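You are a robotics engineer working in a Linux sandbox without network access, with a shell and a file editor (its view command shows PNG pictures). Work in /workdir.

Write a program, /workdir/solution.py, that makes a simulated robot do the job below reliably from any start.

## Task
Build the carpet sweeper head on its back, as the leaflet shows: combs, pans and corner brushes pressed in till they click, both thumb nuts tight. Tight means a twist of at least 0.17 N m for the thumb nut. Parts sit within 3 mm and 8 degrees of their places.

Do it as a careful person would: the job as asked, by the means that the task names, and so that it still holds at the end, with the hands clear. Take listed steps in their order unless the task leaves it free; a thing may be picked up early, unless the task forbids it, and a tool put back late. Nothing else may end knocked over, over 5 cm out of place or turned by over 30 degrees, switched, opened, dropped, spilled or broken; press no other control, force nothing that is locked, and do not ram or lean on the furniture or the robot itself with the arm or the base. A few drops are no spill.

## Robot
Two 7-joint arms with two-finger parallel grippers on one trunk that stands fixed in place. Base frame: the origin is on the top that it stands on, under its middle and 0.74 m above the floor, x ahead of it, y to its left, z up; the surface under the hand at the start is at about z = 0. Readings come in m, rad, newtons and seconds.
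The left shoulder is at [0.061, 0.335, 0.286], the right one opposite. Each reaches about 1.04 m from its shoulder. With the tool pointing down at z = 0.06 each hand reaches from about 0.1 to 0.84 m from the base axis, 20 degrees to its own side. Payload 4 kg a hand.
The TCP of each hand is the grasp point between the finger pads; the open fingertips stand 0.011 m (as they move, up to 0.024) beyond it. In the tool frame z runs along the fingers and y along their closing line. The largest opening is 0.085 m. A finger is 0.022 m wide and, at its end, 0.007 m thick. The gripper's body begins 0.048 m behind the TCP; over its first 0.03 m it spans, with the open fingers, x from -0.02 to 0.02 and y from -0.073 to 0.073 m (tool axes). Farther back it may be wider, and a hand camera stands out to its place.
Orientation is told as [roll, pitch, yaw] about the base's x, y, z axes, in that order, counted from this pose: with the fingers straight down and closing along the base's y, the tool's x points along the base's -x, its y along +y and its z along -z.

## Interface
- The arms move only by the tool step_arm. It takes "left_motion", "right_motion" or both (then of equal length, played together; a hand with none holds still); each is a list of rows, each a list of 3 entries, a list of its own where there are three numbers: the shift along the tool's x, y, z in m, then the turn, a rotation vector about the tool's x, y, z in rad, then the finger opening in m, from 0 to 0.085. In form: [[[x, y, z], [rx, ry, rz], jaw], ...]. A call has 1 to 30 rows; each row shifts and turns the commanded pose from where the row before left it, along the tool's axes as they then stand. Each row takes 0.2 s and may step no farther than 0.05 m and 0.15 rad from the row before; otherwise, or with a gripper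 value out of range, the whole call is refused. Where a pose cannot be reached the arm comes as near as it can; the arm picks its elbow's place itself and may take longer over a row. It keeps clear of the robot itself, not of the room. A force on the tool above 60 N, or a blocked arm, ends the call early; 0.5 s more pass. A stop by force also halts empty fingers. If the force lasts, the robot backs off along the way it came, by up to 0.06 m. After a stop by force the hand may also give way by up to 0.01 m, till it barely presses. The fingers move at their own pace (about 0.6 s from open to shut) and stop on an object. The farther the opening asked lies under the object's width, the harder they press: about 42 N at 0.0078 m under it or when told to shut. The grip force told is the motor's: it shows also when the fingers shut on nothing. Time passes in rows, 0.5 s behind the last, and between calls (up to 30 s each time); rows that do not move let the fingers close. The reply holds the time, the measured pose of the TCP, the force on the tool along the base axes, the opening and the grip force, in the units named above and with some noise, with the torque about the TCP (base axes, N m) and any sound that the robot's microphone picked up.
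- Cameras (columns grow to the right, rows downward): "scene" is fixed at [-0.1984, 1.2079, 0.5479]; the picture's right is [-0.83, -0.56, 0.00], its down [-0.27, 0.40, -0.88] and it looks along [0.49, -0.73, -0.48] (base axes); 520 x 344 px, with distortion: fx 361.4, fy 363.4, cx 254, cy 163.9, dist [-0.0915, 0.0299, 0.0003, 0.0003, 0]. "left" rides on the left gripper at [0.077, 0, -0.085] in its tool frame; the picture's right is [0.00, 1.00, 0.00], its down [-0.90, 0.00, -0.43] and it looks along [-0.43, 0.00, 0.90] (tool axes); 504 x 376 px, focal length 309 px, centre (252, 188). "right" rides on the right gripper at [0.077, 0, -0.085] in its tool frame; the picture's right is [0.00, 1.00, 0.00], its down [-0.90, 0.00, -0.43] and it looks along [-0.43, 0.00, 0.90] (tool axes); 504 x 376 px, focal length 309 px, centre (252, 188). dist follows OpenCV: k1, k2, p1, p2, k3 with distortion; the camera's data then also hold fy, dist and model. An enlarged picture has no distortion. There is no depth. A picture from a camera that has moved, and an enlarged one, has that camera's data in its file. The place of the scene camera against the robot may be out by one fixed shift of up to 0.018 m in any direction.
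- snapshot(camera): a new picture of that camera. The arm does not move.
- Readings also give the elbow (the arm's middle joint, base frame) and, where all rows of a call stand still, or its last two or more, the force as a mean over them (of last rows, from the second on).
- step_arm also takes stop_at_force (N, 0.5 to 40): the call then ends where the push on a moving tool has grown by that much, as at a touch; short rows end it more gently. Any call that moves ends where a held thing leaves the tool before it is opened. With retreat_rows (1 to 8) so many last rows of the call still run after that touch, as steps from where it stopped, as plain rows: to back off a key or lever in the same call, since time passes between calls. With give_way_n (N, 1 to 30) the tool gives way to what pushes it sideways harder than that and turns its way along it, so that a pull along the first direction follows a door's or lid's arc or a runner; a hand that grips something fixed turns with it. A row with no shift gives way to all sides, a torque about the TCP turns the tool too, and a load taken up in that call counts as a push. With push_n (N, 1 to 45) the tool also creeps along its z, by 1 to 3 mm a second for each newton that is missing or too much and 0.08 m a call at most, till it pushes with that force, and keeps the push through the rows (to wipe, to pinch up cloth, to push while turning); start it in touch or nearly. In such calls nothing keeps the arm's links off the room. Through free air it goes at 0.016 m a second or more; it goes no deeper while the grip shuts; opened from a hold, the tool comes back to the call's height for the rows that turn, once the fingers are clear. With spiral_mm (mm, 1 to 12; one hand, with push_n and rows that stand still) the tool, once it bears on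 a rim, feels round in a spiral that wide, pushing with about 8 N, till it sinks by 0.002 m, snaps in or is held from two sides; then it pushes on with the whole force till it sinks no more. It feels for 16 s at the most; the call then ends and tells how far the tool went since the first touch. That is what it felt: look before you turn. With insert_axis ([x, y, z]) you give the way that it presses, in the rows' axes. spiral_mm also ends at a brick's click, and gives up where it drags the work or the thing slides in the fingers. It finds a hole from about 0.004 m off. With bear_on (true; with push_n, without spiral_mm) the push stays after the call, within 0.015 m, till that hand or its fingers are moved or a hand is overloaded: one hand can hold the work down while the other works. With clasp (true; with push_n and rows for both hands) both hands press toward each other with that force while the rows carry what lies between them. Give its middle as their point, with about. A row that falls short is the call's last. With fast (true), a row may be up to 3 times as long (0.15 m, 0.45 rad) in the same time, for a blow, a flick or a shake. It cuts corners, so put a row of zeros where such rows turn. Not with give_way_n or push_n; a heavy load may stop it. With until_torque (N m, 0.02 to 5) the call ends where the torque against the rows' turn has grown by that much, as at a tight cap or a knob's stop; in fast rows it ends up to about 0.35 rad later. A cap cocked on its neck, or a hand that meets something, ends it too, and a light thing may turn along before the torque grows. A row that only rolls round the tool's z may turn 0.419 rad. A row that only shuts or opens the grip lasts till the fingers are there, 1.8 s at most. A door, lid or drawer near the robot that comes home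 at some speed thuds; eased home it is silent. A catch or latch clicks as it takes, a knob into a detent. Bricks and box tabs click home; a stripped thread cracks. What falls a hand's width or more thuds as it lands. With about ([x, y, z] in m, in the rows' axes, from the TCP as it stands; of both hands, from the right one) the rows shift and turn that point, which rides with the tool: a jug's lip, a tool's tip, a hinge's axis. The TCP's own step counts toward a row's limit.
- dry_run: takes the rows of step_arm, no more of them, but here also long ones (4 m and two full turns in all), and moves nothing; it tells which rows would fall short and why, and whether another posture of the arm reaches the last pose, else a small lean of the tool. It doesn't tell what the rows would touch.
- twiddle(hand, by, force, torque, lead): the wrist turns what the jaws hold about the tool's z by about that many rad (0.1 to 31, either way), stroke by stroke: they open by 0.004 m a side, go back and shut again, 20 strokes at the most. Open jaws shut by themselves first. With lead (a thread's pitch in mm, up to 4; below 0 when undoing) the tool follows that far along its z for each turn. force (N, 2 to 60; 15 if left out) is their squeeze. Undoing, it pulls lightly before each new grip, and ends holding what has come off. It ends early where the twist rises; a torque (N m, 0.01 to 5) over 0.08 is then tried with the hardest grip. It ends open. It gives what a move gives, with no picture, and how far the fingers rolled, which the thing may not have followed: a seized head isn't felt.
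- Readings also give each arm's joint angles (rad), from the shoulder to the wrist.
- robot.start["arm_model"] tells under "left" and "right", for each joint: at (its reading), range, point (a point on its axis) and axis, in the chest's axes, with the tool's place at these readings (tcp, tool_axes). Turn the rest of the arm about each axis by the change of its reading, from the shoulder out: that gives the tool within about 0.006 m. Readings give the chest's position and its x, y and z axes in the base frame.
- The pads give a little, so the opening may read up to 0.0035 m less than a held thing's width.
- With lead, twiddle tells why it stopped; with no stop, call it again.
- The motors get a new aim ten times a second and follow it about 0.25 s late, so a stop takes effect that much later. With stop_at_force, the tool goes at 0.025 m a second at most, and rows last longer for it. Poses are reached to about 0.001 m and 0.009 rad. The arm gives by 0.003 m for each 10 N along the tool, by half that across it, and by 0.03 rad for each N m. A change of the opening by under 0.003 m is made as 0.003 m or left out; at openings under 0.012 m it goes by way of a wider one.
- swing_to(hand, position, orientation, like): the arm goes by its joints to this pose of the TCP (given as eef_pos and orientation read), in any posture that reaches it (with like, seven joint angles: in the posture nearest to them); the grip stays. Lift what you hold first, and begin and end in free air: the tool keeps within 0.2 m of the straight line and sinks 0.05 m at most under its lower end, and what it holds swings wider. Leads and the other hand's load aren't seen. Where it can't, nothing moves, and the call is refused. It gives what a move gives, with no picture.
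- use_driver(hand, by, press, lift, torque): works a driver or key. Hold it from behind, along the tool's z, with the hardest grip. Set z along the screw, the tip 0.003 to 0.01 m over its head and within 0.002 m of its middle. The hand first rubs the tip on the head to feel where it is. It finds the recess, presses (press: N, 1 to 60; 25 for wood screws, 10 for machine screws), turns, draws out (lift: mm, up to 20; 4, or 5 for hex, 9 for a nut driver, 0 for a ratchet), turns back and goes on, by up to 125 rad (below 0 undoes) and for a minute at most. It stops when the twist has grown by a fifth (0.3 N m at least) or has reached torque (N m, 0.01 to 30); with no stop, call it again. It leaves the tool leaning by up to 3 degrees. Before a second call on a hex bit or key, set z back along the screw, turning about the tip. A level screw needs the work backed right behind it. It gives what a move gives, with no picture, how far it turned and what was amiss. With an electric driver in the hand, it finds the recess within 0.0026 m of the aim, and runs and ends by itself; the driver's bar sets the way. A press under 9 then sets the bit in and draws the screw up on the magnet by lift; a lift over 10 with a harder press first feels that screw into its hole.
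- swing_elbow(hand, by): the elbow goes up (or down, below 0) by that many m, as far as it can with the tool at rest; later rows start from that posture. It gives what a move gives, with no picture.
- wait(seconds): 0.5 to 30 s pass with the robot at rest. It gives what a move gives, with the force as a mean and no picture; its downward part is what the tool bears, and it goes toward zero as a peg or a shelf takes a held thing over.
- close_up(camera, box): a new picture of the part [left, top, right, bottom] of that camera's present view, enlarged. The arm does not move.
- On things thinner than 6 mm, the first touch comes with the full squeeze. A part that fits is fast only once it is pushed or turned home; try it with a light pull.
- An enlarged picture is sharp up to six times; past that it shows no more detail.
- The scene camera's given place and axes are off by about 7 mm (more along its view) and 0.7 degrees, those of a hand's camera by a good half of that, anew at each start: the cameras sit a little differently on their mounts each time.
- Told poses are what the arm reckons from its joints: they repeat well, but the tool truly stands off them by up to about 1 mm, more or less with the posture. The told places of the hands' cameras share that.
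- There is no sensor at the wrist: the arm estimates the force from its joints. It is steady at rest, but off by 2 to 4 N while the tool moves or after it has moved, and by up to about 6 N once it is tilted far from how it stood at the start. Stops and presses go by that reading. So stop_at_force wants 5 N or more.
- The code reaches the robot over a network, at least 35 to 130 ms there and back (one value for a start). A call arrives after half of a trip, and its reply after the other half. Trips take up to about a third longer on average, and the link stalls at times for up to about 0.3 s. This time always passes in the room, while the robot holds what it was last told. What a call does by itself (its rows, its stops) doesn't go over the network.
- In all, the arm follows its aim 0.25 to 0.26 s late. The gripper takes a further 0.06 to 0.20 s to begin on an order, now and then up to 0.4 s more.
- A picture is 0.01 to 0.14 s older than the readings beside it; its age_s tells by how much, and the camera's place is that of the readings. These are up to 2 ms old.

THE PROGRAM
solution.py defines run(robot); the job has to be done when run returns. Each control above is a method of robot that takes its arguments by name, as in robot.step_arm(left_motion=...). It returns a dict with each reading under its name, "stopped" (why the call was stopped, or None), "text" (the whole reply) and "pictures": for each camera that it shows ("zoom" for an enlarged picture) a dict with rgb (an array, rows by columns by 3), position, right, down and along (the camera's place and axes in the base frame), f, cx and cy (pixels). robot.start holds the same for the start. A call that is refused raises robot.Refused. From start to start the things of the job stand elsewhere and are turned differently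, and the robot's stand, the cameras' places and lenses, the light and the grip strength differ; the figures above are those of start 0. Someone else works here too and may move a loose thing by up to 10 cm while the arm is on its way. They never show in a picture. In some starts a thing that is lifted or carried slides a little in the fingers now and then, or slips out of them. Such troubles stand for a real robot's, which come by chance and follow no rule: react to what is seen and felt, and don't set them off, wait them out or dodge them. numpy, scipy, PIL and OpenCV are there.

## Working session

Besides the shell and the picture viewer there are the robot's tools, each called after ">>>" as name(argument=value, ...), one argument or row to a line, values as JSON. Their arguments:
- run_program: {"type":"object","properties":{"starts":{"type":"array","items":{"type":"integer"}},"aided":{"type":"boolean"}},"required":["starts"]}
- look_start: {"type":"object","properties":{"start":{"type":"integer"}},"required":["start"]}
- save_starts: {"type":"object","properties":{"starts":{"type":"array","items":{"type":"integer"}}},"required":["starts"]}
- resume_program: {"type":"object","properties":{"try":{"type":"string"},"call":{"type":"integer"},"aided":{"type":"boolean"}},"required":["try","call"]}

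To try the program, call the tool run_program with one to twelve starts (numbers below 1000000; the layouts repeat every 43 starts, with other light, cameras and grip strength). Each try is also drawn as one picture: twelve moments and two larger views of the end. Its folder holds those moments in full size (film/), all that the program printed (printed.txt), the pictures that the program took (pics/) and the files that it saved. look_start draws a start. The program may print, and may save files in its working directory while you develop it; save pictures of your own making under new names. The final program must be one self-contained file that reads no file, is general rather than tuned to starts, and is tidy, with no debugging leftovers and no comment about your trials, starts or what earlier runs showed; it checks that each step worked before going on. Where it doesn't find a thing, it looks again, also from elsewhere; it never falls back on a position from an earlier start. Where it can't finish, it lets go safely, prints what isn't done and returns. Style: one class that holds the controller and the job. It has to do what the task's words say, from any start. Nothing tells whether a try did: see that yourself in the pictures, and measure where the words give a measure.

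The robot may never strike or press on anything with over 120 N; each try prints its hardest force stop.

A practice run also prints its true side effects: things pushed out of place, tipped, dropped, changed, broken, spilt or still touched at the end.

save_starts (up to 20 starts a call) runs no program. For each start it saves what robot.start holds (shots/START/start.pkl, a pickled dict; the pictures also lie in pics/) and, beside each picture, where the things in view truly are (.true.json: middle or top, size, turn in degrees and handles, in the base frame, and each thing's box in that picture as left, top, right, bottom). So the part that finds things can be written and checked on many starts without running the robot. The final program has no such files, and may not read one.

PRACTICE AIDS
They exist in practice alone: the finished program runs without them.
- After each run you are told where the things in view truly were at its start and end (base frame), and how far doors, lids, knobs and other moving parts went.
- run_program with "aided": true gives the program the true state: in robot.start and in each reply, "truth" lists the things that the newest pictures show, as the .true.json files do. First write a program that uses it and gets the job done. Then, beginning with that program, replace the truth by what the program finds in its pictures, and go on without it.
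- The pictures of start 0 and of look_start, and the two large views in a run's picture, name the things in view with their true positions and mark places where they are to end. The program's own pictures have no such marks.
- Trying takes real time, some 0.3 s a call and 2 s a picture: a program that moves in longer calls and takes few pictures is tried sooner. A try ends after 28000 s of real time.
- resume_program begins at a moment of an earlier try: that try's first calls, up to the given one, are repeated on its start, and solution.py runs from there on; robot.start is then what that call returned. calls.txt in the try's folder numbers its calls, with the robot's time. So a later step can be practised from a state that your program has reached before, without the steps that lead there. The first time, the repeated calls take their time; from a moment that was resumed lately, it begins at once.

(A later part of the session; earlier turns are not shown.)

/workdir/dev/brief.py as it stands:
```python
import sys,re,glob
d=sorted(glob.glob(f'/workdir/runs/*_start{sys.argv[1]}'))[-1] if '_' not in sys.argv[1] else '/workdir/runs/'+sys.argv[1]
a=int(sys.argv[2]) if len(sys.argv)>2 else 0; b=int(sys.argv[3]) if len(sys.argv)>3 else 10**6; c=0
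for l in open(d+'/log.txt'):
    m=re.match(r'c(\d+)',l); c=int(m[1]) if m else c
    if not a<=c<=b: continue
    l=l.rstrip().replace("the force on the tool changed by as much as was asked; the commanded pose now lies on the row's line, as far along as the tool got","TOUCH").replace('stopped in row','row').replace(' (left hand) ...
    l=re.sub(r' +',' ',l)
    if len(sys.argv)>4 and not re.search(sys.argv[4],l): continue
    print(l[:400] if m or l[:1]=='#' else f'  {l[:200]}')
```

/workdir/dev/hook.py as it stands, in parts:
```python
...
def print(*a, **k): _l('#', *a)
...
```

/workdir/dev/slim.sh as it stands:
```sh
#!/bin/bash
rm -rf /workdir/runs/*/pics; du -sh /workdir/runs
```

```bash
cd /workdir; cat > dev/lint.py <<'E'
import ast,re,glob
s=''.join(open(f).read().rstrip('\n')+'\n\n\n' for f in sorted(glob.glob('/workdir/src/[0-9]*.py')))
for i,l in enumerate(s.split('\n')):
    if len(l)>120 or l!=l.rstrip(): print('long/space',i+1,len(l),l[:60])
t=ast.parse(s); loads={n.id for n in ast.walk(t) if isinstance(n,ast.Name) and isinstance(n.ctx,ast.Load)}|{n.attr for n in ast.walk(t) if isinstance(n,ast.Attribute) and isinstance(n.ctx,ast.Load)}
for n in ast.walk(t):
    if isinstance(n,(ast.FunctionDef,ast.ClassDef)) and n.name not in loads and not n.name.startswith('__'): print('unused def',n.name)
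    if isinstance(n,ast.alias) and (n.asname or n.name) not in loads: print('unused import',n.name)
    if isinstance(n,ast.Attribute) and isinstance(n.ctx,ast.Store) and n.attr not in loads: print('unused attr',n.attr)
    if isinstance(n,ast.FunctionDef):
        L={m.id for m in ast.walk(n) if isinstance(m,ast.Name) and isinstance(m.ctx,ast.Load)}
        for m in ast.walk(n):
            if isinstance(m,ast.Name) and isinstance(m.ctx,ast.Store) and m.id not in L and m.id!='_': print('unused local',n.name,m.id)
        for a in n.args.args:
            if a.arg not in L and a.arg!='self': print('unused arg',n.name,a.arg)
for n in t.body:
    if isinstance(n,ast.Assign):
        for m in ast.walk(n.targets[0]):
            if isinstance(m,ast.Name) and m.id not in loads: print('unused const',m.id)
print([l.strip() for l in s.split('\n') if '#' in l])
E
python3 dev/lint.py; python3 dev/brief.py 042_start116 235 345 | grep -v settle | cut -c1-190
```

```text
unused arg taking_cost housing
['# ---------------------------------------------------------------- poses', '# ---------------------------------------------------------------- solids', '# ---------------------------------------------------------------- the kit', '# ---------------------------------------------------------------- pictures', '# ---------------------------------------------------------------- finding things', '# ---------------------------------------------------------------- reach', '# ---------------------------------------------------------------- clearance', '# ---------------------------------------------------------------- grasps', '# ---------------------------------------------------------------- the job', '# ------------------------------------------------------------ moving', '# ------------------------------------------------------------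 what is where', '# ------------------------------------------------------------ seeing', '# ------------------------------------------------------------ handling parts', '# ------------------------------------------------------------ seating parts', '# ------------------------------------------------------------ the job']
c235 t384 r insert/take_aim n8 [318.2 162.1 99.1] F [0.1, 1.1, 0.4] o12.2 g61
c236 view 46 insert/take_aim/_lk
   fit ? q0.68 [-0.1 -0.1 0.8] [ 0. -0.4 -0. ]
   fit ? q0.68 [-0. -0. 0.4] [ 0. -0.2 -0. ]
   fit housing q0.82 [-0.1 -0.1 0.2] [-0. 0.1 -0.1]
   fit housing q0.81 [-0.1 -0.1 0.1] [-0. 0. -0.1]
c238 t386 r _lw/lower/feel n4 [318.6 162.5 79. ] F [-0.4, 0.9, 0.2] o12.2 g60
c239 t387 r _lw/lower/touch_down n3 [318.5 162.7 79.5] F [-0.39, 0.97, 0.13] o12.2 g61
c240 t389 r lower/touch_down/feel n8 [318.8 162.3 73.5] F [0.1, 0.5, 1.1] o12.2 g61 row 8: TOUCH
c241 t390 r lower/touch_down/bear n4 [318.8 162.4 73.5] F [-0.36, 0.28, 3.11] o12.2 g61
# lower wheel False [ 0.6 -0.1 3.9]
c243 t392 r insert/take_aim/travel n6 [317.3 201.5 203.6] F [0.1, 0.9, -0.4] o12.2 g61
c244 view 47 insert/take_aim/_lk
   fit ? q0.67 [-0. 0. -0.1] [ 0. 0.1 -0. ]
   fit ? q0.79 [ 0.8 0.1 -1.6] [ 0. -0.4 -0. ]
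   fit housing mask q0.80 [-0.6 -0.2 0.5] [ 0. -0. -0.1]
   fit housing q0.84 [ 0.3 0.2 -0.2] [-0. 0. 0.1]
   fit housing mask q0.68 [-1.6 -0.3 0.6] [ 0.1 -0.1 0.1]
   fit housing q0.84 [ 1.4 0.2 -0.2] [-0. 0. -0.1]
c245 t396 r insert/take_aim n8 [317.6 162.8 97.4] F [-0.6, 1.1, -0.1] o12.2 g61
c246 view 48 insert/take_aim/_lk
   fit ? q0.64 [-0.1 -0. 0.9] [ 0. -0.6 -0. ]
   fit ? q0.70 [-1.5 -0.1 3. ] [-0. 0.9 0. ]
   fit housing q0.78 [0. 0. 0.2] [ 0. 0.1 -0. ]
   fit housing q0.78 [0. 0. 0.] [ 0. 0. -0.]
c249 t399 r _lw/lower/feel n5 [317.1 162.7 78.8] F [-0.6, 1.1, -0.1] o12.2 g61
c250 t400 r _lw/lower/touch_down n3 [317.2 162.9 79.3] F [-0.55, 1.09, -0.11] o12.2 g60
c251 t402 r lower/touch_down/feel n8 [317.5 162.8 73.5] F [1.2, 1.1, 2.0] o12.2 g61 row 6: TOUCH
c252 t404 r lower/touch_down/bear n4 [317.5 162.8 73.5] F [1.07, 0.97, 1.69] o12.2 g60
# lower wheel False [0.4 0.3 4.8]
c254 t405 r insert/take_aim/travel n6 [316.1 201.9 203.5] F [1.5, 0.4, 0.1] o12.2 g61
c255 view 49 insert/take_aim/_lk
   fit ? q0.68 [-0.1 -0. 1.1] [ 0. -0.6 -0. ]
   fit ? q0.84 [-3.8 0.1 -0.2] [ 0. 11.4 0. ]
   fit housing mask q0.73 [-1.6 -0. 0.6] [ 0.1 -0. 0. ]
   fit housing q0.88 [ 1.4 0.1 -0.2] [-0. 0. -0.2]
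   fit housing mask q0.73 [-1.6 -0. 0.7] [ 0.1 -0. 0. ]
   fit housing q0.88 [ 1.4 0.1 -0.2] [-0. 0. -0.2]
c256 t409 r insert/take_aim n8 [321.2 162.2 97.9] F [0.0, 1.0, 0.2] o12.2 g61
c257 view 50 insert/take_aim/_lk
   fit ? q0.79 [-0.1 -0.1 1.4] [ 0. -2.3 -0. ]
   fit housing q0.80 [-0.6 -0.4 0.3] [-0. 0.1 0.1]
   fit housing q0.78 [-0.5 -0.3 0.1] [0. 0. 0.]
c261 t414 r _lw/lower/feel n5 [319. 161.8 79.8] F [0.4, -2.4, 2.8] o12.2 g61
c262 t415 r _lw/lower/touch_down n3 [319. 161.9 79.8] F [0.43, -2.62, 3.21] o12.2 g60
c263 t416 r lower/touch_down/feel n8 [319.1 161.9 79.7] F [0.2, -0.9, 1.0] o12.2 g61 row 4: TOUCH
c264 t417 r lower/touch_down/bear n4 [319.1 162. 79.7] F [0.54, -2.68, 4.38] o12.2 g61
# lower wheel False [ 0.3 0. 10.3]
c266 t419 r insert/take_aim/travel n6 [320.3 201.7 202.3] F [0.2, 0.4, -0.5] o12.2 g60
c267 view 51 insert/take_aim/_lk
   fit ? q0.82 [-0. 0.2 4.6] [-0. 0.2 -0. ]
   fit housing mask q0.89 [1.2 0.2 0.2] [-0. -0.1 -0.2]
   fit housing q0.86 [-0.2 0.2 -0. ] [ 0. -0. 0.1]
   fit housing mask q0.89 [1.2 0.2 0.2] [ 0. -0.1 -0.2]
   fit housing q0.86 [-0.2 0.2 -0. ] [ 0. -0. 0.1]
c268 t423 r insert/take_aim n7 [320.6 162.5 103.1] F [0.8, 1.1, 0.0] o12.2 g61
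c269 view 52 insert/take_aim/_lk
   fit ? q0.80 [ 0. -0.1 0. ] [-0. 0. 0.]
   fit housing q0.77 [-0.4 -0.2 0.1] [-0. 0.1 0. ]
   fit housing q0.77 [-0.3 -0.1 0.1] [0. 0. 0.]
c272 t426 r _lw/lower/feel n5 [318.6 162.4 84.8] F [-1.6, 2.2, 2.5] o12.2 g61
c276 t430 r _lw/lower/touch_down n3 [319.1 162. 83.8] F [1.23, -0.96, 2.86] o12.2 g61
c277 t432 r lower/touch_down/feel n8 [319.4 163. 82.7] F [1.0, -0.3, 1.8] o12.2 g60 row 5: TOUCH
c278 t433 r lower/touch_down/bear n4 [318.9 163.1 82.9] F [0.53, -0.36, 3.43] o12.2 g61
# lower wheel False [-0.2 0.8 9.1]
c280 t435 r insert/take_aim/travel n6 [320.5 201.3 207.7] F [1.0, 0.1, 0.0] o12.2 g61
c281 view 53 insert/take_aim/_lk
   fit ? q0.83 [-0. 0. -0.1] [-0. 0.3 0. ]
   fit housing mask q0.88 [-1.1 0.5 0.2] [ 0. -0.2 -0.6]
   fit housing q0.81 [ 0. 0.1 -0. ] [0. 0. 0.]
   fit housing mask q0.88 [-1.1 0.5 0.2] [ 0. -0.1 -0.6]
   fit housing q0.81 [ 0. 0.1 -0. ] [0. 0. 0.]
c282 t439 r insert/take_aim n8 [318.2 163.1 103.1] F [1.1, -1.1, 0.7] o12.2 g61
c283 view 54 insert/take_aim/_lk
   fit ? q0.77 [-0. -0.1 0.1] [ 0. -0.1 0. ]
   fit housing q0.77 [-1.2 0. 0.3] [-0. 0.1 0.1]
   fit housing q0.75 [-1. 0. 0.1] [0. 0. 0.]
c287 t443 r _lw/lower/feel n5 [317.4 161.1 83.9] F [0.7, 1.0, 1.8] o12.2 g61
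c288 t444 r _lw/lower/touch_down n3 [317.4 161.2 84. ] F [0.45, 0.92, 0.79] o12.2 g61
c289 t446 r lower/touch_down/feel n8 [318.5 160.8 82.6] F [1.3, 1.3, 1.5] o12.2 g61 row 5: TOUCH
c290 t447 r lower/touch_down/bear n4 [318. 161. 83.1] F [2.48, 1.68, 2.45] o12.2 g60
# lower wheel False [0.6 0. 9.2]
c292 t449 r insert/take_aim/travel n6 [317.8 202.8 206.8] F [0.1, 0.8, -0.4] o12.2 g61
c293 view 55 insert/take_aim/_lk
   fit ? q0.85 [-0. 0.1 -0.2] [-0. 0.4 0. ]
   fit housing mask q0.88 [ 0.2 -0.5 0.3] [-0. -0.1 -0.3]
   fit housing q0.78 [-0.1 0.1 -0. ] [ 0. 0. -0.]
   fit housing mask q0.89 [ 0.2 -0.5 0.3] [-0. -0.1 -0.3]
   fit housing q0.79 [-0.1 0.1 -0. ] [ 0. 0. -0.]
c294 t453 r insert/take_aim n8 [317. 161.7 103.2] F [0.4, 0.0, -0.8] o12.2 g61
c295 view 56 insert/take_aim/_lk
   fit ? q0.80 [-0. -0.1 0.2] [ 0. -0.3 -0. ]
   fit housing q0.73 [-0.6 -0.5 0.1] [-0. 0.1 0. ]
   fit housing q0.74 [-0.5 -0.4 0.1] [ 0. 0. -0.]
c300 t458 r _lw/lower/feel n5 [317.3 162.6 83.1] F [0.9, 0.8, 1.5] o12.2 g61
c302 t460 r _lw/lower/touch_down n3 [316.6 162.9 84. ] F [0.47, -0.71, -1.02] o12.2 g60
c303 t462 r lower/touch_down/feel n8 [316.4 163. 84.2] F [-0.1, -0.1, -0.3] o12.2 g60 row 4: TOUCH
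c304 t463 r lower/touch_down/bear n4 [316.8 162.9 83.8] F [0.08, -0.25, 1.47] o12.2 g60
# lower wheel False [ 0.2 0.1 10. ]
# Trouble: the wheel does not go into its seat.
c305 t465 r withdraw n5 [316.4 162.9 138.4] F [0.8, 0.7, 0.5] o12.2 g61
c307 t468 r set_down/travel n6 [246.6 78.5 137.8] F [-0.4, 0.5, 0.1] o12.2 g61
c308 t472 r set_down/feel n15 [247.3 78. 67. ] F [-0.4, 1.2, -0.5] o12.2 g61
c309 t473 r set_down/touch_down n3 [247.4 78. 67.4] F [-0.42, 1.24, -0.47] o12.2 g60
c310 t475 r set_down/touch_down/feel n8 [247.7 78. 61.1] F [0.5, 0.5, 0.8] o12.2 g61 row 7: TOUCH
c311 t476 r set_down/touch_down/bear n4 [247.7 78. 61.1] F [0.33, 0.09, 2.67] o12.2 g61
c312 t477 r let_go/release/set_jaw n2 [247.7 78. 60.2] F [0.17, 0.78, 0.87] o18.2 g0
c313 t479 r let_go/release/back_off n5 [245.6 76.4 105.2] F [0.7, 0.4, -1.1] o18.6 g0
c315 t484 r take/travel n5 [251.7 79.6 169.9] F [0.6, 1.4, -0.5] o85.1 g0
c316 view 57 take/_lk
   fit wheel mask q0.62 [-2.9 -0.3 0.2] [0. 0. 1.4]
   fit wheel q0.72 [ 1.2 0.1 -0. ] [ 0. 0. -1.5]
   fit wheel mask q0.52 [-2.8 -0.7 0.2] [-0.1 -0. 0.8]
   fit wheel q0.74 [ 1. 0.5 -0. ] [ 0. 0. -1.]
c318 t487 r take/stand_off n5 [248.8 79.2 96.2] F [-0.02, 0.65, -0.33] o18.2 g0
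c319 view 58 take/_lk
   fit wheel mask q0.16 [0.1 0.1 0.4] [0. 0. 0.2]
   fit wheel q0.73 [-0.8 -0.1 -0. ] [-0. -0. -0.1]
   fit wheel mask q0.16 [0.1 0.1 0.4] [0. 0. 0.]
   fit wheel q0.74 [-0.7 -0. -0. ] [-0. -0. 0.1]
c320 t490 r take/grip/feel n9 [249.1 79. 55.7] F [-0.6, 0.4, 0.3] o18.2 g0
c323 t493 r grip/shut/set_jaw n2 [248.8 79.3 55.6] F [0.59, 0.85, 0.99] o12.2 g61
c324 view 59 take/grip/_lk
   fit wheel q0.90 [-0.5 -0.1 0.1] [-0.2 -0. 0.2]
   fit wheel q0.85 [-0.4 -0.3 0.6] [-0.9 -0.7 -0. ]
c325 t494 r n4 [249. 78.1 85.9] F [0.6, 0.0, -1.0] o12.2 g60
c327 t497 r insert/take_aim/travel n9 [258.3 209.1 175.8] F [0.1, 0.4, -0.6] o12.2 g60
c328 view 60 insert/take_aim/_lk
   fit ? q0.76 [-0. -0. -0.3] [-0. 0.4 0. ]
   fit housing mask q0.94 [0.3 0.4 0.3] [ 0.1 -0.1 -0.1]
   fit housing q0.69 [ 0.1 0.3 -0.1] [-0. -0. 0.1]
   fit housing mask q0.94 [0.3 0.5 0.4] [ 0.1 -0.1 -0.1]
   fit housing q0.69 [ 0.1 0.2 -0.1] [-0. -0. 0.1]
c329 t500 r insert/take_aim n7 [217.6 169.1 102. ] F [-0.2, 0.7, 0.5] o12.2 g61
c330 view 61 insert/take_aim/_lk
   fit ? q0.69 [0. 0. 0.1] [0. 0.2 0. ]
   fit ? q0.73 [-1.8 -0. -0.1] [0. 4.1 0. ]
   fit housing q0.82 [-0.4 -0. 0.2] [ 0. -0. -0.]
   fit housing q0.82 [-0.4 -0.1 0.1] [ 0. 0. -0.]
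c332 t503 r _lw/lower/feel n5 [216.7 168.5 81.6] F [0.5, 1.7, 0.1] o12.2 g60
c335 t506 r _lw/lower/touch_down n3 [218. 169. 82.4] F [-1.35, 0.32, -1.44] o12.2 g61
c336 t508 r lower/touch_down/feel n9 [217.8 168.2 71.8] F [-0.1, 0.0, -0.1] o12.2 g61 row 9: TOUCH
c337 t510 r lower/touch_down/bear n4 [217.7 168.5 71.8] F [-0.14, 0.33, -0.37] o12.2 g61
# lower wheel True [ 0.3 -0.6 0. ]
c338 t511 r let_go/release/set_jaw n2 [217.8 168.6 71. ] F [0.13, 0.37, 0.02] o18.2 g0
c339 t512 r let_go/release/back_off n5 [225.8 167.8 115.8] F [0.0, 0.4, 0.1] o18.2 g0
c340 t514 r insert/confirm/back_off n3 [237.3 167.1 174.4] F [0.4, -0.1, -0.1] o85.1 g0
c341 view 62 insert/confirm/_lk
   fit housing mask q0.94 [-0.8 -0.6 -0.3] [ 0.2 -0. -0.1]
   fit housing q0.83 [0.4 0.5 0.1] [-0. 0. 0.2]
   fit housing mask q0.94 [-0.8 -0.6 -0.2] [ 0.2 -0. -0.1]
   fit housing q0.83 [0.4 0.5 0.1] [-0. 0. 0.2]
   fit wheel q0.73 [0.7 0.8 0.4] [ 0. -0.3 0. ]
c343 t525 r take/park/travel n30 [ 432. -568.6 407. ] F [0.0, 0.8, -0.1] o85.1 g0
c344 t527 r take/park/travel n10 [ 188. -706. 422.3] F [0.1, 1.0, -0.4] o85.1 g0
```

>>> run_program(
  starts=[91,93,95,96,99,106,107,118,119,120,121,125],
  aided=true,
)

```text
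start 91: the program ran to its end; ended at 1662 s after 916 calls; force stops 0; side effects: none; picture: runs/043_start91/film.png
truly, at the start (base frame, m): sweeper housing middle [0.284, 0.185, 0.03], turned -89.0 degrees; brush roller middle [0.137, 0.486, 0.028], turned -72.0 degrees; wheel guard middle [0.09, 0.163, 0.004], turned -139.0 degrees; brush roller middle [0.206, 0.508, 0.028], turned -72.0 degrees; wheel guard middle [0.388, -0.06, 0.004], turned 97.0 degrees; sweeper wheel middle [0.222, -0.004, 0.03], turned -96.0 degrees; sweeper wheel middle [0.217, -0.056, 0.03], turned -96.0 degrees; sweeper wheel middle [0.211, -0.108, 0.03], turned -96.0 degrees; sweeper wheel middle [0.205, -0.159, 0.03], turned -96.0 degrees; brush comb middle [0.418, 0.314, 0.019], turned -92.0 degrees; dust pan middle [0.328, 0.461, 0.02], turned -80.0 degrees; thumb nut middle [0.258, -0.278, 0.005], turned -20.0 degrees; brush comb middle [0.412, 0.073, 0.019], turned -90.0 degrees; dust pan middle [0.485, 0.534, 0.02], turned 158.0 degrees; thumb nut middle [0.526, -0.116, 0.005], turned 34.0 degrees; corner brush middle [0.188, -0.233, 0.01], turned -122.0 degrees
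truly, at the end (base frame, m): sweeper housing middle [0.287, 0.178, 0.03], turned -93.0 degrees; brush roller middle [0.309, 0.177, 0.04], turned 87.0 degrees; wheel guard middle [0.282, 0.079, 0.048], turned 87.0 degrees; brush roller middle [0.265, 0.18, 0.04], turned 87.0 degrees; wheel guard middle [0.292, 0.279, 0.048], turned 87.0 degrees; sweeper wheel middle [0.23, 0.08, 0.04], turned -93.0 degrees; sweeper wheel middle [0.239, 0.281, 0.04], turned -92.0 degrees; sweeper wheel middle [0.334, 0.075, 0.04], turned -93.0 degrees; sweeper wheel middle [0.343, 0.275, 0.04], turned -92.0 degrees; brush comb middle [0.334, 0.176, 0.023], turned 87.0 degrees; dust pan middle [0.362, 0.175, 0.024], turned -93.0 degrees; thumb nut middle [0.282, 0.079, 0.057], turned 7.0 degrees; brush comb middle [0.24, 0.181, 0.023], turned -93.0 degrees; dust pan middle [0.211, 0.182, 0.024], turned 87.0 degrees; thumb nut middle [0.291, 0.278, 0.057], turned -143.0 degrees; corner brush middle [0.213, 0.317, 0.054], turned 152.0 degrees
# The sweeper head is built.
 real 2746

start 93: the program ran to its end; ended at 1958 s after 1063 calls; force stops 0; side effects: none; picture: runs/043_start93/film.png
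truly, at the start (base frame, m): sweeper housing middle [0.265, 0.274, 0.03], turned 87.0 degrees; brush roller middle [0.146, 0.556, 0.028], turned -75.0 degrees; wheel guard middle [0.449, -0.004, 0.004], turned -99.0 degrees; brush roller middle [0.216, 0.575, 0.028], turned -75.0 degrees; wheel guard middle [0.325, -0.076, 0.004], turned -177.0 degrees; sweeper wheel middle [0.229, 0.038, 0.03], turned -86.0 degrees; sweeper wheel middle [0.233, -0.013, 0.03], turned -86.0 degrees; sweeper wheel middle [0.236, -0.065, 0.03], turned -86.0 degrees; sweeper wheel middle [0.239, -0.117, 0.03], turned -86.0 degrees; brush comb middle [0.44, 0.426, 0.005], turned 73.0 degrees; dust pan middle [0.343, 0.639, 0.02], turned 92.0 degrees; thumb nut middle [0.55, -0.127, 0.005], turned -35.0 degrees; brush comb middle [0.407, 0.172, 0.019], turned -86.0 degrees; dust pan middle [0.554, 0.631, 0.02], turned -96.0 degrees; corner brush middle [0.435, -0.094, 0.01], turned -155.0 degrees; corner brush middle [0.445, -0.167, 0.01], turned -24.0 degrees
truly, at the end (base frame, m): sweeper housing middle [0.292, 0.277, 0.03], turned 88.0 degrees; brush roller middle [0.314, 0.276, 0.04], turned 88.0 degrees; wheel guard middle [0.287, 0.177, 0.048], turned -92.0 degrees; brush roller middle [0.269, 0.278, 0.04], turned 88.0 degrees; wheel guard middle [0.295, 0.377, 0.048], turned -92.0 degrees; sweeper wheel middle [0.235, 0.179, 0.04], turned -92.0 degrees; sweeper wheel middle [0.339, 0.174, 0.04], turned -92.0 degrees; sweeper wheel middle [0.244, 0.379, 0.04], turned -91.0 degrees; sweeper wheel middle [0.347, 0.375, 0.04], turned -92.0 degrees; brush comb middle [0.245, 0.279, 0.023], turned 88.0 degrees; dust pan middle [0.216, 0.28, 0.024], turned 87.0 degrees; thumb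 nut middle [0.296, 0.377, 0.057], turned 147.0 degrees; brush comb middle [0.338, 0.275, 0.023], turned -92.0 degrees; dust pan middle [0.367, 0.274, 0.024], turned -92.0 degrees; thumb nut middle [0.287, 0.177, 0.057], turned -164.0 degrees; corner brush middle [0.206, 0.145, 0.054], turned -131.0 degrees
# Trouble: the nut is not in its place.
# FOUND nut v113-116 table zrow [0. 0. 1.] ([0.0, 1.0, 0.0], 0.005, 0)
# The sweeper head is built.
 real 3041

start 95: the program ran to its end; ended at 1907 s after 1042 calls; force stops 0; side effects: none; picture: runs/043_start95/film.png
truly, at the start (base frame, m): sweeper housing middle [0.32, 0.236, 0.03], turned -91.0 degrees; brush roller middle [0.157, 0.58, 0.028], turned -111.0 degrees; wheel guard middle [0.404, 0.035, 0.004], turned -85.0 degrees; brush roller middle [0.224, 0.554, 0.028], turned -111.0 degrees; wheel guard middle [0.374, -0.297, 0.004], turned 118.0 degrees; sweeper wheel middle [0.253, 0.01, 0.03], turned -93.0 degrees; sweeper wheel middle [0.251, -0.041, 0.03], turned -93.0 degrees; sweeper wheel middle [0.248, -0.093, 0.03], turned -93.0 degrees; sweeper wheel middle [0.244, -0.145, 0.03], turned -93.0 degrees; brush comb middle [0.469, 0.365, 0.005], turned 84.0 degrees; dust pan middle [0.348, 0.581, 0.02], turned -111.0 degrees; thumb nut middle [0.479, -0.08, 0.005], turned -82.0 degrees; brush comb middle [0.146, 0.126, 0.005], turned -112.0 degrees; dust pan middle [0.476, 0.584, 0.02], turned 84.0 degrees; corner brush middle [0.633, -0.056, 0.01], turned 49.0 degrees; corner brush middle [0.182, -0.224, 0.01], turned -104.0 degrees
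truly, at the end (base frame, m): sweeper housing middle [0.318, 0.235, 0.03], turned -91.0 degrees; brush roller middle [0.34, 0.235, 0.04], turned 89.0 degrees; wheel guard middle [0.319, 0.335, 0.048], turned -90.0 degrees; brush roller middle [0.295, 0.235, 0.04], turned 89.0 degrees; wheel guard middle [0.318, 0.135, 0.048], turned 89.0 degrees; sweeper wheel middle [0.265, 0.135, 0.04], turned -90.0 degrees; sweeper wheel middle [0.267, 0.336, 0.04], turned -91.0 degrees; sweeper wheel middle [0.371, 0.335, 0.04], turned -91.0 degrees; sweeper wheel middle [0.369, 0.134, 0.04], turned -90.0 degrees; brush comb middle [0.271, 0.236, 0.023], turned 90.0 degrees; dust pan middle [0.242, 0.236, 0.024], turned -91.0 degrees; thumb nut middle [0.319, 0.335, 0.057], turned 91.0 degrees; brush comb middle [0.365, 0.235, 0.023], turned 89.0 degrees; dust pan middle [0.394, 0.234, 0.024], turned 89.0 degrees; thumb nut middle [0.317, 0.135, 0.057], turned -117.0 degrees; corner brush middle [0.24, 0.371, 0.054], turned 98.0 degrees
# Trouble: the nut slipped out of the left hand.
# FOUND nut v87-90 table zrow [0. 0. 1.] ([0.0, 0.0, 0.0], 0.005, 0)
# Trouble: the nut slipped out of the right hand.
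# FOUND nut v122-125 table zrow [0. 0. 1.] ([1.0, -1.0, 0.0], 0.005, 0)
# The sweeper head is built.
 real 2985

start 96: the program ran to its end; ended at 832 s after 544 calls; force stops 6, the hardest at 62 N; side effects: none; picture: runs/043_start96/film.png
truly, at the start (base frame, m): sweeper housing middle [0.289, 0.167, 0.03], turned 94.0 degrees; brush roller middle [0.203, 0.46, 0.028], turned -105.0 degrees; wheel guard middle [0.526, -0.333, 0.004], turned -82.0 degrees; brush roller middle [0.272, 0.441, 0.028], turned -105.0 degrees; wheel guard middle [0.323, -0.132, 0.004], turned -179.0 degrees; sweeper wheel middle [0.25, -0.053, 0.03], turned -96.0 degrees; sweeper wheel middle [0.244, -0.105, 0.03], turned -96.0 degrees; sweeper wheel middle [0.239, -0.157, 0.03], turned -96.0 degrees; sweeper wheel middle [0.232, -0.208, 0.03], turned -96.0 degrees; brush comb middle [0.449, 0.245, 0.019], turned -79.0 degrees; dust pan middle [0.365, 0.502, 0.02], turned -88.0 degrees; thumb nut middle [0.138, 0.049, 0.005], turned -115.0 degrees; brush comb middle [0.43, 0.031, 0.019], turned -93.0 degrees; dust pan middle [0.511, 0.57, 0.02], turned -14.0 degrees; corner brush middle [0.48, -0.214, 0.01], turned 19.0 degrees; corner brush middle [0.129, -0.226, 0.01], turned 13.0 degrees
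truly, at the end (base frame, m): sweeper housing middle [0.29, 0.162, 0.03], turned 93.0 degrees; brush roller middle [0.203, 0.46, 0.028], turned -105.0 degrees; wheel guard middle [0.526, -0.333, 0.004], turned -82.0 degrees; brush roller middle [0.272, 0.441, 0.028], turned -105.0 degrees; wheel guard middle [0.323, -0.132, 0.004], turned -179.0 degrees; sweeper wheel middle [0.25, -0.053, 0.03], turned -96.0 degrees; sweeper wheel middle [0.244, -0.105, 0.03], turned -96.0 degrees; sweeper wheel middle [0.239, -0.157, 0.03], turned -96.0 degrees; sweeper wheel middle [0.232, -0.208, 0.03], turned -96.0 degrees; brush comb middle [0.337, 0.165, 0.023], turned -87.0 degrees; dust pan middle [0.365, 0.167, 0.024], turned 93.0 degrees; thumb nut middle [0.138, 0.049, 0.005], turned -115.0 degrees; brush comb middle [0.243, 0.159, 0.023], turned -87.0 degrees; dust pan middle [0.212, 0.155, 0.062], turned -87.0 degrees; corner brush middle [0.26, -0.381, 0.01], turned -102.0 degrees; corner brush middle [0.48, -0.214, 0.01], turned 19.0 degrees
# FOUND housing v70-72 table zrow [0. 0. 1.] ([2.0, -1.0, 1.0], 0.03, 0)
# Trouble: the left hand was stopped on its way.
# Trouble: the left hand was stopped on its way.
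# Trouble: the housing is not in its place.
# FOUND housing v78-80 table zrow [-0. -0.  1.] ([2.0, -1.0, 1.0], 0.03, 0)
# Not done: 1 x pan, 4 x wheel, 2 x roller, 2 x guard, 2 x nut, 4 x brush.
 real 1366

start 99: the program ran to its end; ended at 1654 s after 960 calls; force stops 0; side effects: none; picture: runs/043_start99/film.png
truly, at the start (base frame, m): sweeper housing middle [0.231, 0.555, 0.03], turned 82.0 degrees; brush roller middle [0.215, 0.848, 0.028], turned -98.0 degrees; wheel guard middle [0.386, 0.312, 0.004], turned -93.0 degrees; brush roller middle [0.286, 0.838, 0.028], turned -98.0 degrees; wheel guard middle [0.56, 0.22, 0.004], turned 152.0 degrees; sweeper wheel middle [0.25, 0.322, 0.03], turned -97.0 degrees; sweeper wheel middle [0.244, 0.27, 0.03], turned -97.0 degrees; sweeper wheel middle [0.238, 0.219, 0.03], turned -97.0 degrees; sweeper wheel middle [0.231, 0.167, 0.03], turned -97.0 degrees; brush comb middle [0.406, 0.626, 0.019], turned -77.0 degrees; dust pan middle [0.387, 0.836, 0.02], turned -90.0 degrees; thumb nut middle [0.387, 0.229, 0.005], turned 62.0 degrees; brush comb middle [0.457, 0.433, 0.005], turned 88.0 degrees; dust pan middle [0.516, 0.899, 0.02], turned 36.0 degrees; thumb nut middle [0.392, 0.009, 0.005], turned -36.0 degrees; corner brush middle [0.146, 0.232, 0.01], turned -145.0 degrees
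truly, at the end (base frame, m): sweeper housing middle [0.232, 0.557, 0.03], turned 82.0 degrees; brush roller middle [0.21, 0.56, 0.04], turned -98.0 degrees; wheel guard middle [0.246, 0.655, 0.048], turned -98.0 degrees; brush roller middle [0.254, 0.553, 0.04], turned -98.0 degrees; wheel guard middle [0.218, 0.458, 0.048], turned -98.0 degrees; sweeper wheel middle [0.166, 0.465, 0.04], turned -98.0 degrees; sweeper wheel middle [0.194, 0.663, 0.04], turned -98.0 degrees; sweeper wheel middle [0.297, 0.648, 0.04], turned -98.0 degrees; sweeper wheel middle [0.269, 0.45, 0.04], turned -98.0 degrees; brush comb middle [0.185, 0.563, 0.023], turned -98.0 degrees; dust pan middle [0.307, 0.546, 0.024], turned -98.0 degrees; thumb nut middle [0.217, 0.458, 0.057], turned -126.0 degrees; brush comb middle [0.278, 0.55, 0.023], turned -98.0 degrees; dust pan middle [0.157, 0.567, 0.024], turned 82.0 degrees; thumb nut middle [0.246, 0.656, 0.057], turned -170.0 degrees; corner brush middle [0.172, 0.702, 0.054], turned 41.0 degrees
# The sweeper head is built.
 real 2610

start 106: the program ran to its end; ended at 1758 s after 1011 calls; force stops 0; side effects: none; picture: runs/043_start106/film.png
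truly, at the start (base frame, m): sweeper housing middle [0.312, 0.125, 0.03], turned -90.0 degrees; brush roller middle [0.174, 0.496, 0.028], turned -124.0 degrees; wheel guard middle [0.418, -0.155, 0.004], turned -5.0 degrees; wheel guard middle [0.518, -0.151, 0.004], turned 175.0 degrees; sweeper wheel middle [0.286, -0.097, 0.03], turned -85.0 degrees; sweeper wheel middle [0.291, -0.149, 0.03], turned -85.0 degrees; sweeper wheel middle [0.295, -0.201, 0.03], turned -85.0 degrees; sweeper wheel middle [0.298, -0.253, 0.03], turned -85.0 degrees; brush comb middle [0.471, 0.31, 0.019], turned -86.0 degrees; dust pan middle [0.528, 0.563, 0.02], turned -168.0 degrees; thumb nut middle [0.385, -0.288, 0.005], turned 33.0 degrees; brush comb middle [0.465, 0.049, 0.019], turned -95.0 degrees; dust pan middle [0.461, 0.488, 0.02], turned -2.0 degrees; thumb nut middle [0.215, -0.316, 0.005], turned -163.0 degrees; corner brush middle [0.662, -0.238, 0.01], turned -60.0 degrees; corner brush middle [0.057, -0.122, 0.01], turned 68.0 degrees
truly, at the end (base frame, m): sweeper housing middle [0.326, 0.125, 0.03], turned -82.0 degrees; brush roller middle [0.349, 0.128, 0.04], turned 98.0 degrees; wheel guard middle [0.313, 0.223, 0.048], turned -82.0 degrees; brush roller middle [0.305, 0.121, 0.04], turned 98.0 degrees; wheel guard middle [0.341, 0.026, 0.048], turned -82.0 degrees; sweeper wheel middle [0.392, 0.032, 0.04], turned -82.0 degrees; brush comb middle [0.373, 0.131, 0.023], turned 98.0 degrees; dust pan middle [0.251, 0.114, 0.024], turned 98.0 degrees; thumb nut middle [0.341, 0.026, 0.057], turned -161.0 degrees; brush comb middle [0.28, 0.118, 0.023], turned -82.0 degrees; dust pan middle [0.401, 0.135, 0.024], turned -82.0 degrees; corner brush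 middle [0.266, -0.02, 0.054], turned -150.0 degrees; corner brush middle [0.425, 0.002, 0.054], turned 45.0 degrees; hand wash carton middle [0.333, -0.745, 0.05], turned -90.0 degrees; floor cleaner carton middle [0.333, -0.655, 0.05], turned -90.0 degrees; blue hose coupling middle [0.189, -0.61, 0.009], turned -90.0 degrees
# Trouble: the nut is not in its place.
# FOUND nut v103-106 table zrow [0. 0. 1.] ([-1.0, -1.0, 0.0], 0.005, 0)
# The sweeper head is built.
 real 3004

start 107: the program ran to its end; ended at 1983 s after 1059 calls; force stops 0; side effects: none; picture: runs/043_start107/film.png
truly, at the start (base frame, m): sweeper housing middle [0.266, 0.269, 0.03], turned -97.0 degrees; brush roller middle [0.168, 0.556, 0.028], turned -91.0 degrees; wheel guard middle [0.376, 0.034, 0.004], turned 72.0 degrees; brush roller middle [0.24, 0.555, 0.028], turned -91.0 degrees; wheel guard middle [0.36, -0.057, 0.004], turned -100.0 degrees; sweeper wheel middle [0.134, 0.031, 0.03], turned -60.0 degrees; sweeper wheel middle [0.16, -0.014, 0.03], turned -60.0 degrees; sweeper wheel middle [0.186, -0.059, 0.03], turned -60.0 degrees; sweeper wheel middle [0.211, -0.104, 0.03], turned -60.0 degrees; brush comb middle [0.445, 0.265, 0.005], turned 80.0 degrees; dust pan middle [0.316, 0.582, 0.02], turned -98.0 degrees; thumb nut middle [0.43, 0.119, 0.005], turned 93.0 degrees; brush comb middle [0.611, -0.089, 0.005], turned 89.0 degrees; dust pan middle [0.526, 0.585, 0.02], turned -112.0 degrees; thumb nut middle [0.33, -0.157, 0.005], turned 103.0 degrees; corner brush middle [0.409, -0.278, 0.01], turned 153.0 degrees
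truly, at the end (base frame, m): sweeper housing middle [0.281, 0.266, 0.03], turned -94.0 degrees; brush roller middle [0.304, 0.264, 0.04], turned 86.0 degrees; wheel guard middle [0.274, 0.166, 0.048], turned 86.0 degrees; brush roller middle [0.259, 0.268, 0.04], turned 85.0 degrees; wheel guard middle [0.288, 0.365, 0.048], turned -94.0 degrees; sweeper wheel middle [0.237, 0.37, 0.04], turned -94.0 degrees; sweeper wheel middle [0.222, 0.171, 0.04], turned -94.0 degrees; sweeper wheel middle [0.341, 0.362, 0.04], turned 85.0 degrees; sweeper wheel middle [0.325, 0.162, 0.04], turned -94.0 degrees; brush comb middle [0.234, 0.27, 0.023], turned 86.0 degrees; dust pan middle [0.357, 0.26, 0.024], turned -94.0 degrees; thumb nut middle [0.274, 0.166, 0.057], turned 150.0 degrees; brush comb middle [0.328, 0.262, 0.023], turned 86.0 degrees; dust pan middle [0.206, 0.272, 0.024], turned 86.0 degrees; thumb nut middle [0.289, 0.366, 0.057], turned -151.0 degrees; corner brush middle [0.191, 0.137, 0.054], turned 134.0 degrees
# Trouble: the fingers met something at the pan.
# Trouble: the pan is not in its place.
# FOUND pan v32-35 table zrow [0. 0. 1.] ([0.0, 0.0, -0.0], 0.02, 0)
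# The sweeper head is built.
 real 3051

start 118: the program ran to its end; ended at 1802 s after 1023 calls; force stops 0; side effects: none; picture: runs/043_start118/film.png
truly, at the start (base frame, m): sweeper housing middle [0.244, 0.547, 0.03], turned -89.0 degrees; brush roller middle [0.217, 0.818, 0.028], turned -78.0 degrees; wheel guard middle [0.196, 0.068, 0.004], turned -116.0 degrees; brush roller middle [0.288, 0.833, 0.028], turned -78.0 degrees; wheel guard middle [0.508, 0.255, 0.004], turned 90.0 degrees; sweeper wheel middle [0.23, 0.333, 0.03], turned -81.0 degrees; sweeper wheel middle [0.238, 0.282, 0.03], turned -81.0 degrees; sweeper wheel middle [0.246, 0.231, 0.03], turned -81.0 degrees; sweeper wheel middle [0.253, 0.179, 0.03], turned -81.0 degrees; brush comb middle [0.455, 0.699, 0.005], turned 84.0 degrees; dust pan middle [0.368, 0.852, 0.02], turned -90.0 degrees; thumb nut middle [0.556, 0.135, 0.005], turned 102.0 degrees; brush comb middle [0.422, 0.418, 0.019], turned -106.0 degrees; dust pan middle [0.533, 0.863, 0.02], turned -6.0 degrees; thumb nut middle [0.381, 0.137, 0.005], turned 167.0 degrees; corner brush middle [0.572, 0.2, 0.01], turned -93.0 degrees
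truly, at the end (base frame, m): sweeper housing middle [0.264, 0.555, 0.03], turned -87.0 degrees; brush roller middle [0.287, 0.556, 0.04], turned -87.0 degrees; wheel guard middle [0.269, 0.455, 0.048], turned -88.0 degrees; brush roller middle [0.242, 0.554, 0.04], turned -87.0 degrees; wheel guard middle [0.259, 0.655, 0.048], turned 92.0 degrees; sweeper wheel middle [0.217, 0.452, 0.04], turned -87.0 degrees; sweeper wheel middle [0.208, 0.653, 0.04], turned -87.0 degrees; sweeper wheel middle [0.311, 0.658, 0.04], turned -88.0 degrees; sweeper wheel middle [0.321, 0.457, 0.04], turned -87.0 degrees; brush comb middle [0.311, 0.557, 0.023], turned 93.0 degrees; dust pan middle [0.34, 0.558, 0.024], turned -87.0 degrees; thumb nut middle [0.259, 0.655, 0.057], turned -24.0 degrees; brush comb middle [0.217, 0.553, 0.023], turned -87.0 degrees; dust pan middle [0.189, 0.551, 0.024], turned 93.0 degrees; thumb nut middle [0.269, 0.455, 0.057], turned -11.0 degrees; corner brush middle [0.178, 0.686, 0.054], turned 24.0 degrees
# Trouble: the comb does not go into its seat.
# Trouble: the right hand has no clear way.
# The sweeper head is built.
 real 3019

start 119: the program ran to its end; ended at 1595 s after 940 calls; force stops 0; side effects: none; picture: runs/043_start119/film.png
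truly, at the start (base frame, m): sweeper housing middle [0.171, 0.595, 0.03], turned 5.0 degrees; brush roller middle [0.187, 0.889, 0.028], turned -96.0 degrees; wheel guard middle [0.337, 0.374, 0.004], turned -86.0 degrees; brush roller middle [0.259, 0.881, 0.028], turned -96.0 degrees; wheel guard middle [0.426, 0.058, 0.004], turned -105.0 degrees; sweeper wheel middle [0.206, 0.411, 0.03], turned -93.0 degrees; sweeper wheel middle [0.204, 0.359, 0.03], turned -93.0 degrees; sweeper wheel middle [0.202, 0.307, 0.03], turned -93.0 degrees; sweeper wheel middle [0.198, 0.255, 0.03], turned -93.0 degrees; brush comb middle [0.368, 0.677, 0.019], turned -90.0 degrees; dust pan middle [0.05, 0.885, 0.02], turned 129.0 degrees; thumb nut middle [0.378, 0.185, 0.005], turned 53.0 degrees; brush comb middle [0.415, 0.495, 0.019], turned -90.0 degrees; dust pan middle [0.456, 0.942, 0.02], turned 56.0 degrees; thumb nut middle [0.373, 0.438, 0.005], turned -128.0 degrees; corner brush middle [0.453, 0.163, 0.01], turned -151.0 degrees
truly, at the end (base frame, m): sweeper housing middle [0.17, 0.587, 0.03], turned 6.0 degrees; brush roller middle [0.167, 0.609, 0.04], turned -174.0 degrees; wheel guard middle [0.071, 0.577, 0.048], turned 6.0 degrees; brush roller middle [0.172, 0.564, 0.04], turned -174.0 degrees; wheel guard middle [0.269, 0.597, 0.048], turned 6.0 degrees; sweeper wheel middle [0.065, 0.628, 0.04], turned 6.0 degrees; sweeper wheel middle [0.265, 0.649, 0.04], turned 6.0 degrees; sweeper wheel middle [0.076, 0.525, 0.04], turned 6.0 degrees; sweeper wheel middle [0.275, 0.546, 0.04], turned 6.0 degrees; brush comb middle [0.174, 0.54, 0.023], turned -174.0 degrees; dust pan middle [0.162, 0.662, 0.024], turned -174.0 degrees; thumb nut middle [0.07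, 0.576, 0.057], turned -83.0 degrees; brush comb middle [0.165, 0.633, 0.023], turned -174.0 degrees; dust pan middle [0.177, 0.511, 0.024], turned -174.0 degrees; thumb nut middle [0.269, 0.597, 0.057], turned 50.0 degrees; corner brush middle [0.296, 0.68, 0.054], turned -52.0 degrees
# FOUND brush v130-136 table zrow [0. 0. 1.] None
# The sweeper head is built.
 real 2613

start 120: the program ran to its end; ended at 4333 s after 2075 calls; force stops 0; side effects: none; picture: runs/043_start120/film.png
truly, at the start (base frame, m): sweeper housing middle [0.183, 0.604, 0.03], turned 1.0 degrees; brush roller middle [0.297, 0.831, 0.028], turned -95.0 degrees; wheel guard middle [0.357, 0.296, 0.004], turned -95.0 degrees; brush roller middle [0.368, 0.824, 0.028], turned -95.0 degrees; wheel guard middle [0.541, 0.078, 0.004], turned -49.0 degrees; sweeper wheel middle [0.176, 0.328, 0.03], turned -78.0 degrees; sweeper wheel middle [0.187, 0.277, 0.03], turned -78.0 degrees; sweeper wheel middle [0.198, 0.226, 0.03], turned -78.0 degrees; sweeper wheel middle [0.208, 0.175, 0.03], turned -78.0 degrees; brush comb middle [0.408, 0.541, 0.005], turned -117.0 degrees; dust pan middle [0.131, 0.84, 0.02], turned -98.0 degrees; brush comb middle [0.353, 0.401, 0.005], turned -176.0 degrees; dust pan middle [0.492, 0.944, 0.02], turned -119.0 degrees; thumb nut middle [0.408, 0.204, 0.005], turned -97.0 degrees; corner brush middle [0.35, 0.209, 0.01], turned 108.0 degrees; corner brush middle [0.153, 0.408, 0.01], turned 91.0 degrees
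truly, at the end (base frame, m): sweeper housing middle [0.184, 0.6, 0.03], turned 1.0 degrees; brush roller middle [0.184, 0.578, 0.04], turned -179.0 degrees; wheel guard middle [0.261, 0.596, 0.061], turned 180.0 degrees; brush roller middle [0.183, 0.623, 0.04], turned -179.0 degrees; wheel guard middle [0.284, 0.602, 0.048], turned 1.0 degrees; sweeper wheel middle [0.085, 0.546, 0.04], turned 1.0 degrees; sweeper wheel middle [0.283, 0.655, 0.04], turned 1.0 degrees; sweeper wheel middle [0.285, 0.55, 0.04], turned 1.0 degrees; sweeper wheel middle [0.083, 0.65, 0.04], turned 1.0 degrees; brush comb middle [0.183, 0.647, 0.023], turned -179.0 degrees; dust pan middle [0.182, 0.676, 0.024], turned -179.0 degrees; brush comb middle [0.185, 0.553, 0.023], turned 1.0 degrees; dust pan middle [0.185, 0.525, 0.024], turned 1.0 degrees; thumb nut middle [0.408, 0.204, 0.005], turned -97.0 degrees; corner brush middle [0.35, 0.209, 0.01], turned 108.0 degrees; corner brush middle [0.153, 0.408, 0.01], turned 91.0 degrees
# Trouble: the guard was not found.
# NOTFOUND guard v406-445 table zrow [-0.   -0.01  1.  ] ([-78.0, 23.0, 95.0], 0.061, 161)
# Trouble: the guard was not found.
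# NOTFOUND guard v447-495 table zrow [-0.   -0.01  1.  ] ([-78.0, 23.0, 95.0], 0.061, 161)
# Trouble: the guard was not found.
# Not done: 1 x guard, 2 x nut, 4 x brush.
 real 3963

start 121: the program ran to its end; ended at 1753 s after 973 calls; force stops 0; side effects: none; picture: runs/043_start121/film.png
truly, at the start (base frame, m): sweeper housing middle [0.308, 0.207, 0.03], turned -87.0 degrees; brush roller middle [0.218, 0.519, 0.028], turned -72.0 degrees; wheel guard middle [0.396, -0.052, 0.004], turned -86.0 degrees; wheel guard middle [0.15, -0.197, 0.004], turned -13.0 degrees; sweeper wheel middle [0.239, -0.035, 0.03], turned -82.0 degrees; sweeper wheel middle [0.247, -0.086, 0.03], turned -82.0 degrees; sweeper wheel middle [0.254, -0.138, 0.03], turned -82.0 degrees; sweeper wheel middle [0.26, -0.19, 0.03], turned -82.0 degrees; brush comb middle [0.474, 0.336, 0.019], turned -87.0 degrees; dust pan middle [0.389, 0.471, 0.02], turned -87.0 degrees; thumb nut middle [0.445, -0.151, 0.005], turned 61.0 degrees; brush comb middle [0.472, 0.116, 0.019], turned -77.0 degrees; dust pan middle [0.556, 0.49, 0.02], turned 5.0 degrees; thumb nut middle [0.391, -0.132, 0.005], turned -131.0 degrees; corner brush middle [0.559, -0.275, 0.01], turned -45.0 degrees; corner brush middle [0.368, -0.259, 0.01], turned 66.0 degrees
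truly, at the end (base frame, m): sweeper housing middle [0.302, 0.22, 0.03], turned -88.0 degrees; brush roller middle [0.325, 0.221, 0.04], turned -88.0 degrees; wheel guard middle [0.299, 0.32, 0.048], turned -88.0 degrees; brush roller middle [0.28, 0.219, 0.04], turned 92.0 degrees; wheel guard middle [0.306, 0.12, 0.048], turned -87.0 degrees; sweeper wheel middle [0.35, 0.321, 0.04], turned -88.0 degrees; sweeper wheel middle [0.358, 0.121, 0.04], turned -87.0 degrees; brush comb middle [0.349, 0.222, 0.023], turned 93.0 degrees; thumb nut middle [0.298, 0.32, 0.057], turned -147.0 degrees; brush comb middle [0.255, 0.218, 0.023], turned -88.0 degrees; dust pan middle [0.378, 0.223, 0.024], turned -88.0 degrees; thumb nut middle [0.307, 0.12, 0.057], turned -23.0 degrees; corner brush middle [0.377, 0.358, 0.054], turned 81.0 degrees; corner brush middle [0.388, 0.088, 0.054], turned 107.0 degrees; hand wash carton middle [0.333, -0.695, 0.05], turned -90.0 degrees; floor cleaner carton middle [0.333, -0.605, 0.05], turned -90.0 degrees
# Trouble: the roller slipped out of the left hand.
# FOUND roller v63-68 table zrow [0. 0. 1.] ([0.0, -0.0, -1.0], 0.021, 158)
# The sweeper head is built.
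 real 2878

start 125: the program ran to its end; ended at 1754 s after 1013 calls; force stops 0; side effects: none; picture: runs/043_start125/film.png
truly, at the start (base frame, m): sweeper housing middle [0.293, 0.264, 0.03], turned -93.0 degrees; brush roller middle [0.173, 0.564, 0.028], turned -112.0 degrees; wheel guard middle [0.379, -0.013, 0.004], turned -169.0 degrees; brush roller middle [0.24, 0.537, 0.028], turned -112.0 degrees; wheel guard middle [0.541, -0.219, 0.004], turned 87.0 degrees; sweeper wheel middle [0.26, 0.002, 0.03], turned -103.0 degrees; brush comb middle [0.426, 0.326, 0.019], turned -90.0 degrees; dust pan middle [0.343, 0.615, 0.02], turned 88.0 degrees; thumb nut middle [0.445, -0.291, 0.005], turned -132.0 degrees; brush comb middle [0.448, 0.115, 0.019], turned -88.0 degrees; dust pan middle [0.518, 0.546, 0.02], turned 96.0 degrees; thumb nut middle [0.125, -0.201, 0.005], turned -170.0 degrees; corner brush middle [0.613, -0.102, 0.01], turned 40.0 degrees; corner brush middle [0.07, 0.122, 0.01], turned 119.0 degrees; corner brush middle [0.101, -0.067, 0.01], turned -153.0 degrees; corner brush middle [0.45, -0.13, 0.01], turned -19.0 degrees
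truly, at the end (base frame, m): sweeper housing middle [0.307, 0.261, 0.03], turned -92.0 degrees; brush roller middle [0.329, 0.26, 0.04], turned 88.0 degrees; wheel guard middle [0.31, 0.36, 0.048], turned -92.0 degrees; brush roller middle [0.284, 0.261, 0.04], turned 88.0 degrees; wheel guard middle [0.303, 0.161, 0.048], turned 88.0 degrees; sweeper wheel middle [0.252, 0.162, 0.04], turned -93.0 degrees; sweeper wheel middle [0.356, 0.159, 0.04], turned -92.0 degrees; sweeper wheel middle [0.362, 0.359, 0.04], turned -93.0 degrees; sweeper wheel middle [0.259, 0.363, 0.04], turned -92.0 degrees; brush comb middle [0.26, 0.263, 0.023], turned -92.0 degrees; dust pan middle [0.231, 0.263, 0.024], turned 88.0 degrees; thumb nut middle [0.304, 0.161, 0.057], turned 62.0 degrees; brush comb middle [0.354, 0.259, 0.023], turned -92.0 degrees; dust pan middle [0.383, 0.259, 0.024], turned 88.0 degrees; thumb nut middle [0.31, 0.361, 0.057], turned -138.0 degrees; corner brush middle [0.223, 0.129, 0.054], turned -180.0 degrees
# Trouble: the brush is not in its place.
# FOUND brush v135-138 table zrow [0. 0. 1.] ([0.0, -0.0, -1.0], 0.01, 0)
# The sweeper head is built.
 real 2779
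```

```bash
cd /workdir; bash dev/slim.sh; python3 dev/trs.py 043 | cut -c1-700
```

```text
2.5G	/workdir/runs
== 043_start106
 ok ok ok ok ok ok ok ok ok ok ok ok ok | v101 c597 nut is not in its place F[v103-106 table 1.00 e1 z5] ok ok ok ok miss9.8 miss9.5 miss10.1 ok
== 043_start107
 ok ok ok | v29 c188 fingers met something at pan | v30 c192 pan is not in its place F[v32-35 table 1.00 e0 z20] ok ok ok ok ok ok ok ok ok ok ok ok ok ok ok
== 043_start118
 ok miss31.2 miss31.6 miss miss30.2 miss miss32.3 | v30 c147 comb does not go into its seat ok ok ok ok ok ok ok ok ok ok ok ok ok ok ok ok | v162 c988 right hand has no clear way ok
== 043_start119
 ok ok ok ok ok ok ok miss-2.4 ok ok ok ok ok ok ok F[v130-136 table 1.00 ?] ok ok ok ok
== 043_start120
 ok | v23 c149 comb slipped out of left hand F[v25-28 table -0.16 e1 z5] ok ok ok ok ok ok ok ok ok ok | v96 c556 guard slipped out of left hand NOTF[v98-137 table 1.00 e95 z61] | v137 c710 guard was not found NOTF[v139-184 table 1.00 e95 z61]+ NOTF[v186-228 table 1.00 e95 z61]+++++++ | v496 c2075 Not done: 1 x guard, 2 x nut, 4 x brush
== 043_start121
 ok ok ok ok ok ok ok ok ok | v61 c350 roller slipped out of left hand F[v63-68 table 1.00 e1 z21] ok ok ok ok ok ok ok ok ok
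== 043_start125
 ok ok ok ok ok ok ok ok ok ok ok ok ok ok | v133 c837 brush is not in its place F[v135-138 table 1.00 e1 z10] ok ok ok ok
== 043_start91
 ok ok ok ok ok ok ok ok ok ok ok ok ok ok ok ok ok ok
== 043_start93
 ok ok ok ok ok ok ok ok ok ok ok ok ok | v111 c698 nut is not in its place F[v113-116 table 1.00 e1 z5] ok ok ok ok ok
== 043_start95
 ok ok ok ok ok ok ok ok miss3.1 ok ok ok ok | v85 c477 nut slipped out of left hand F[v87-90 table 1.00 e0 z5] ok | v120 c710 nut slipped out of right hand F[v122-125 table 1.00 e1 z5] ok ok ok ok ok
== 043_start96
 ok ok miss43.8 miss9.3 miss42.5 miss33.8 | v31 c190 housing is not where it just was miss43.5 miss42.2 miss8.6 miss36.8 miss42.7 miss10.4 | v43 c284 pan does not go into its seat ok | v52 c353 housing is not in its place F[v53-54 table 1.00 e2 z30] | v56 c383 left hand was stopped on its way+++ | v63 c439 housing is not in its place F[v64-65 table 1.00 e2 z30]+ F[v67-68 table 1.00 e2 z30]+ | v74 c503 left hand was stopped on its way+ | v77 c525 housing is not in its place F[v78-80 table 1.00 e2 z30] | v81 c544 Not done: 1 x pan, 4 x wheel, 2 x roller, 2 x guard, 2 x nut, 4 x brush
== 043_start99
 ok ok ok ok ok ok ok ok ok ok ok ok ok ok ok ok ok ok
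```

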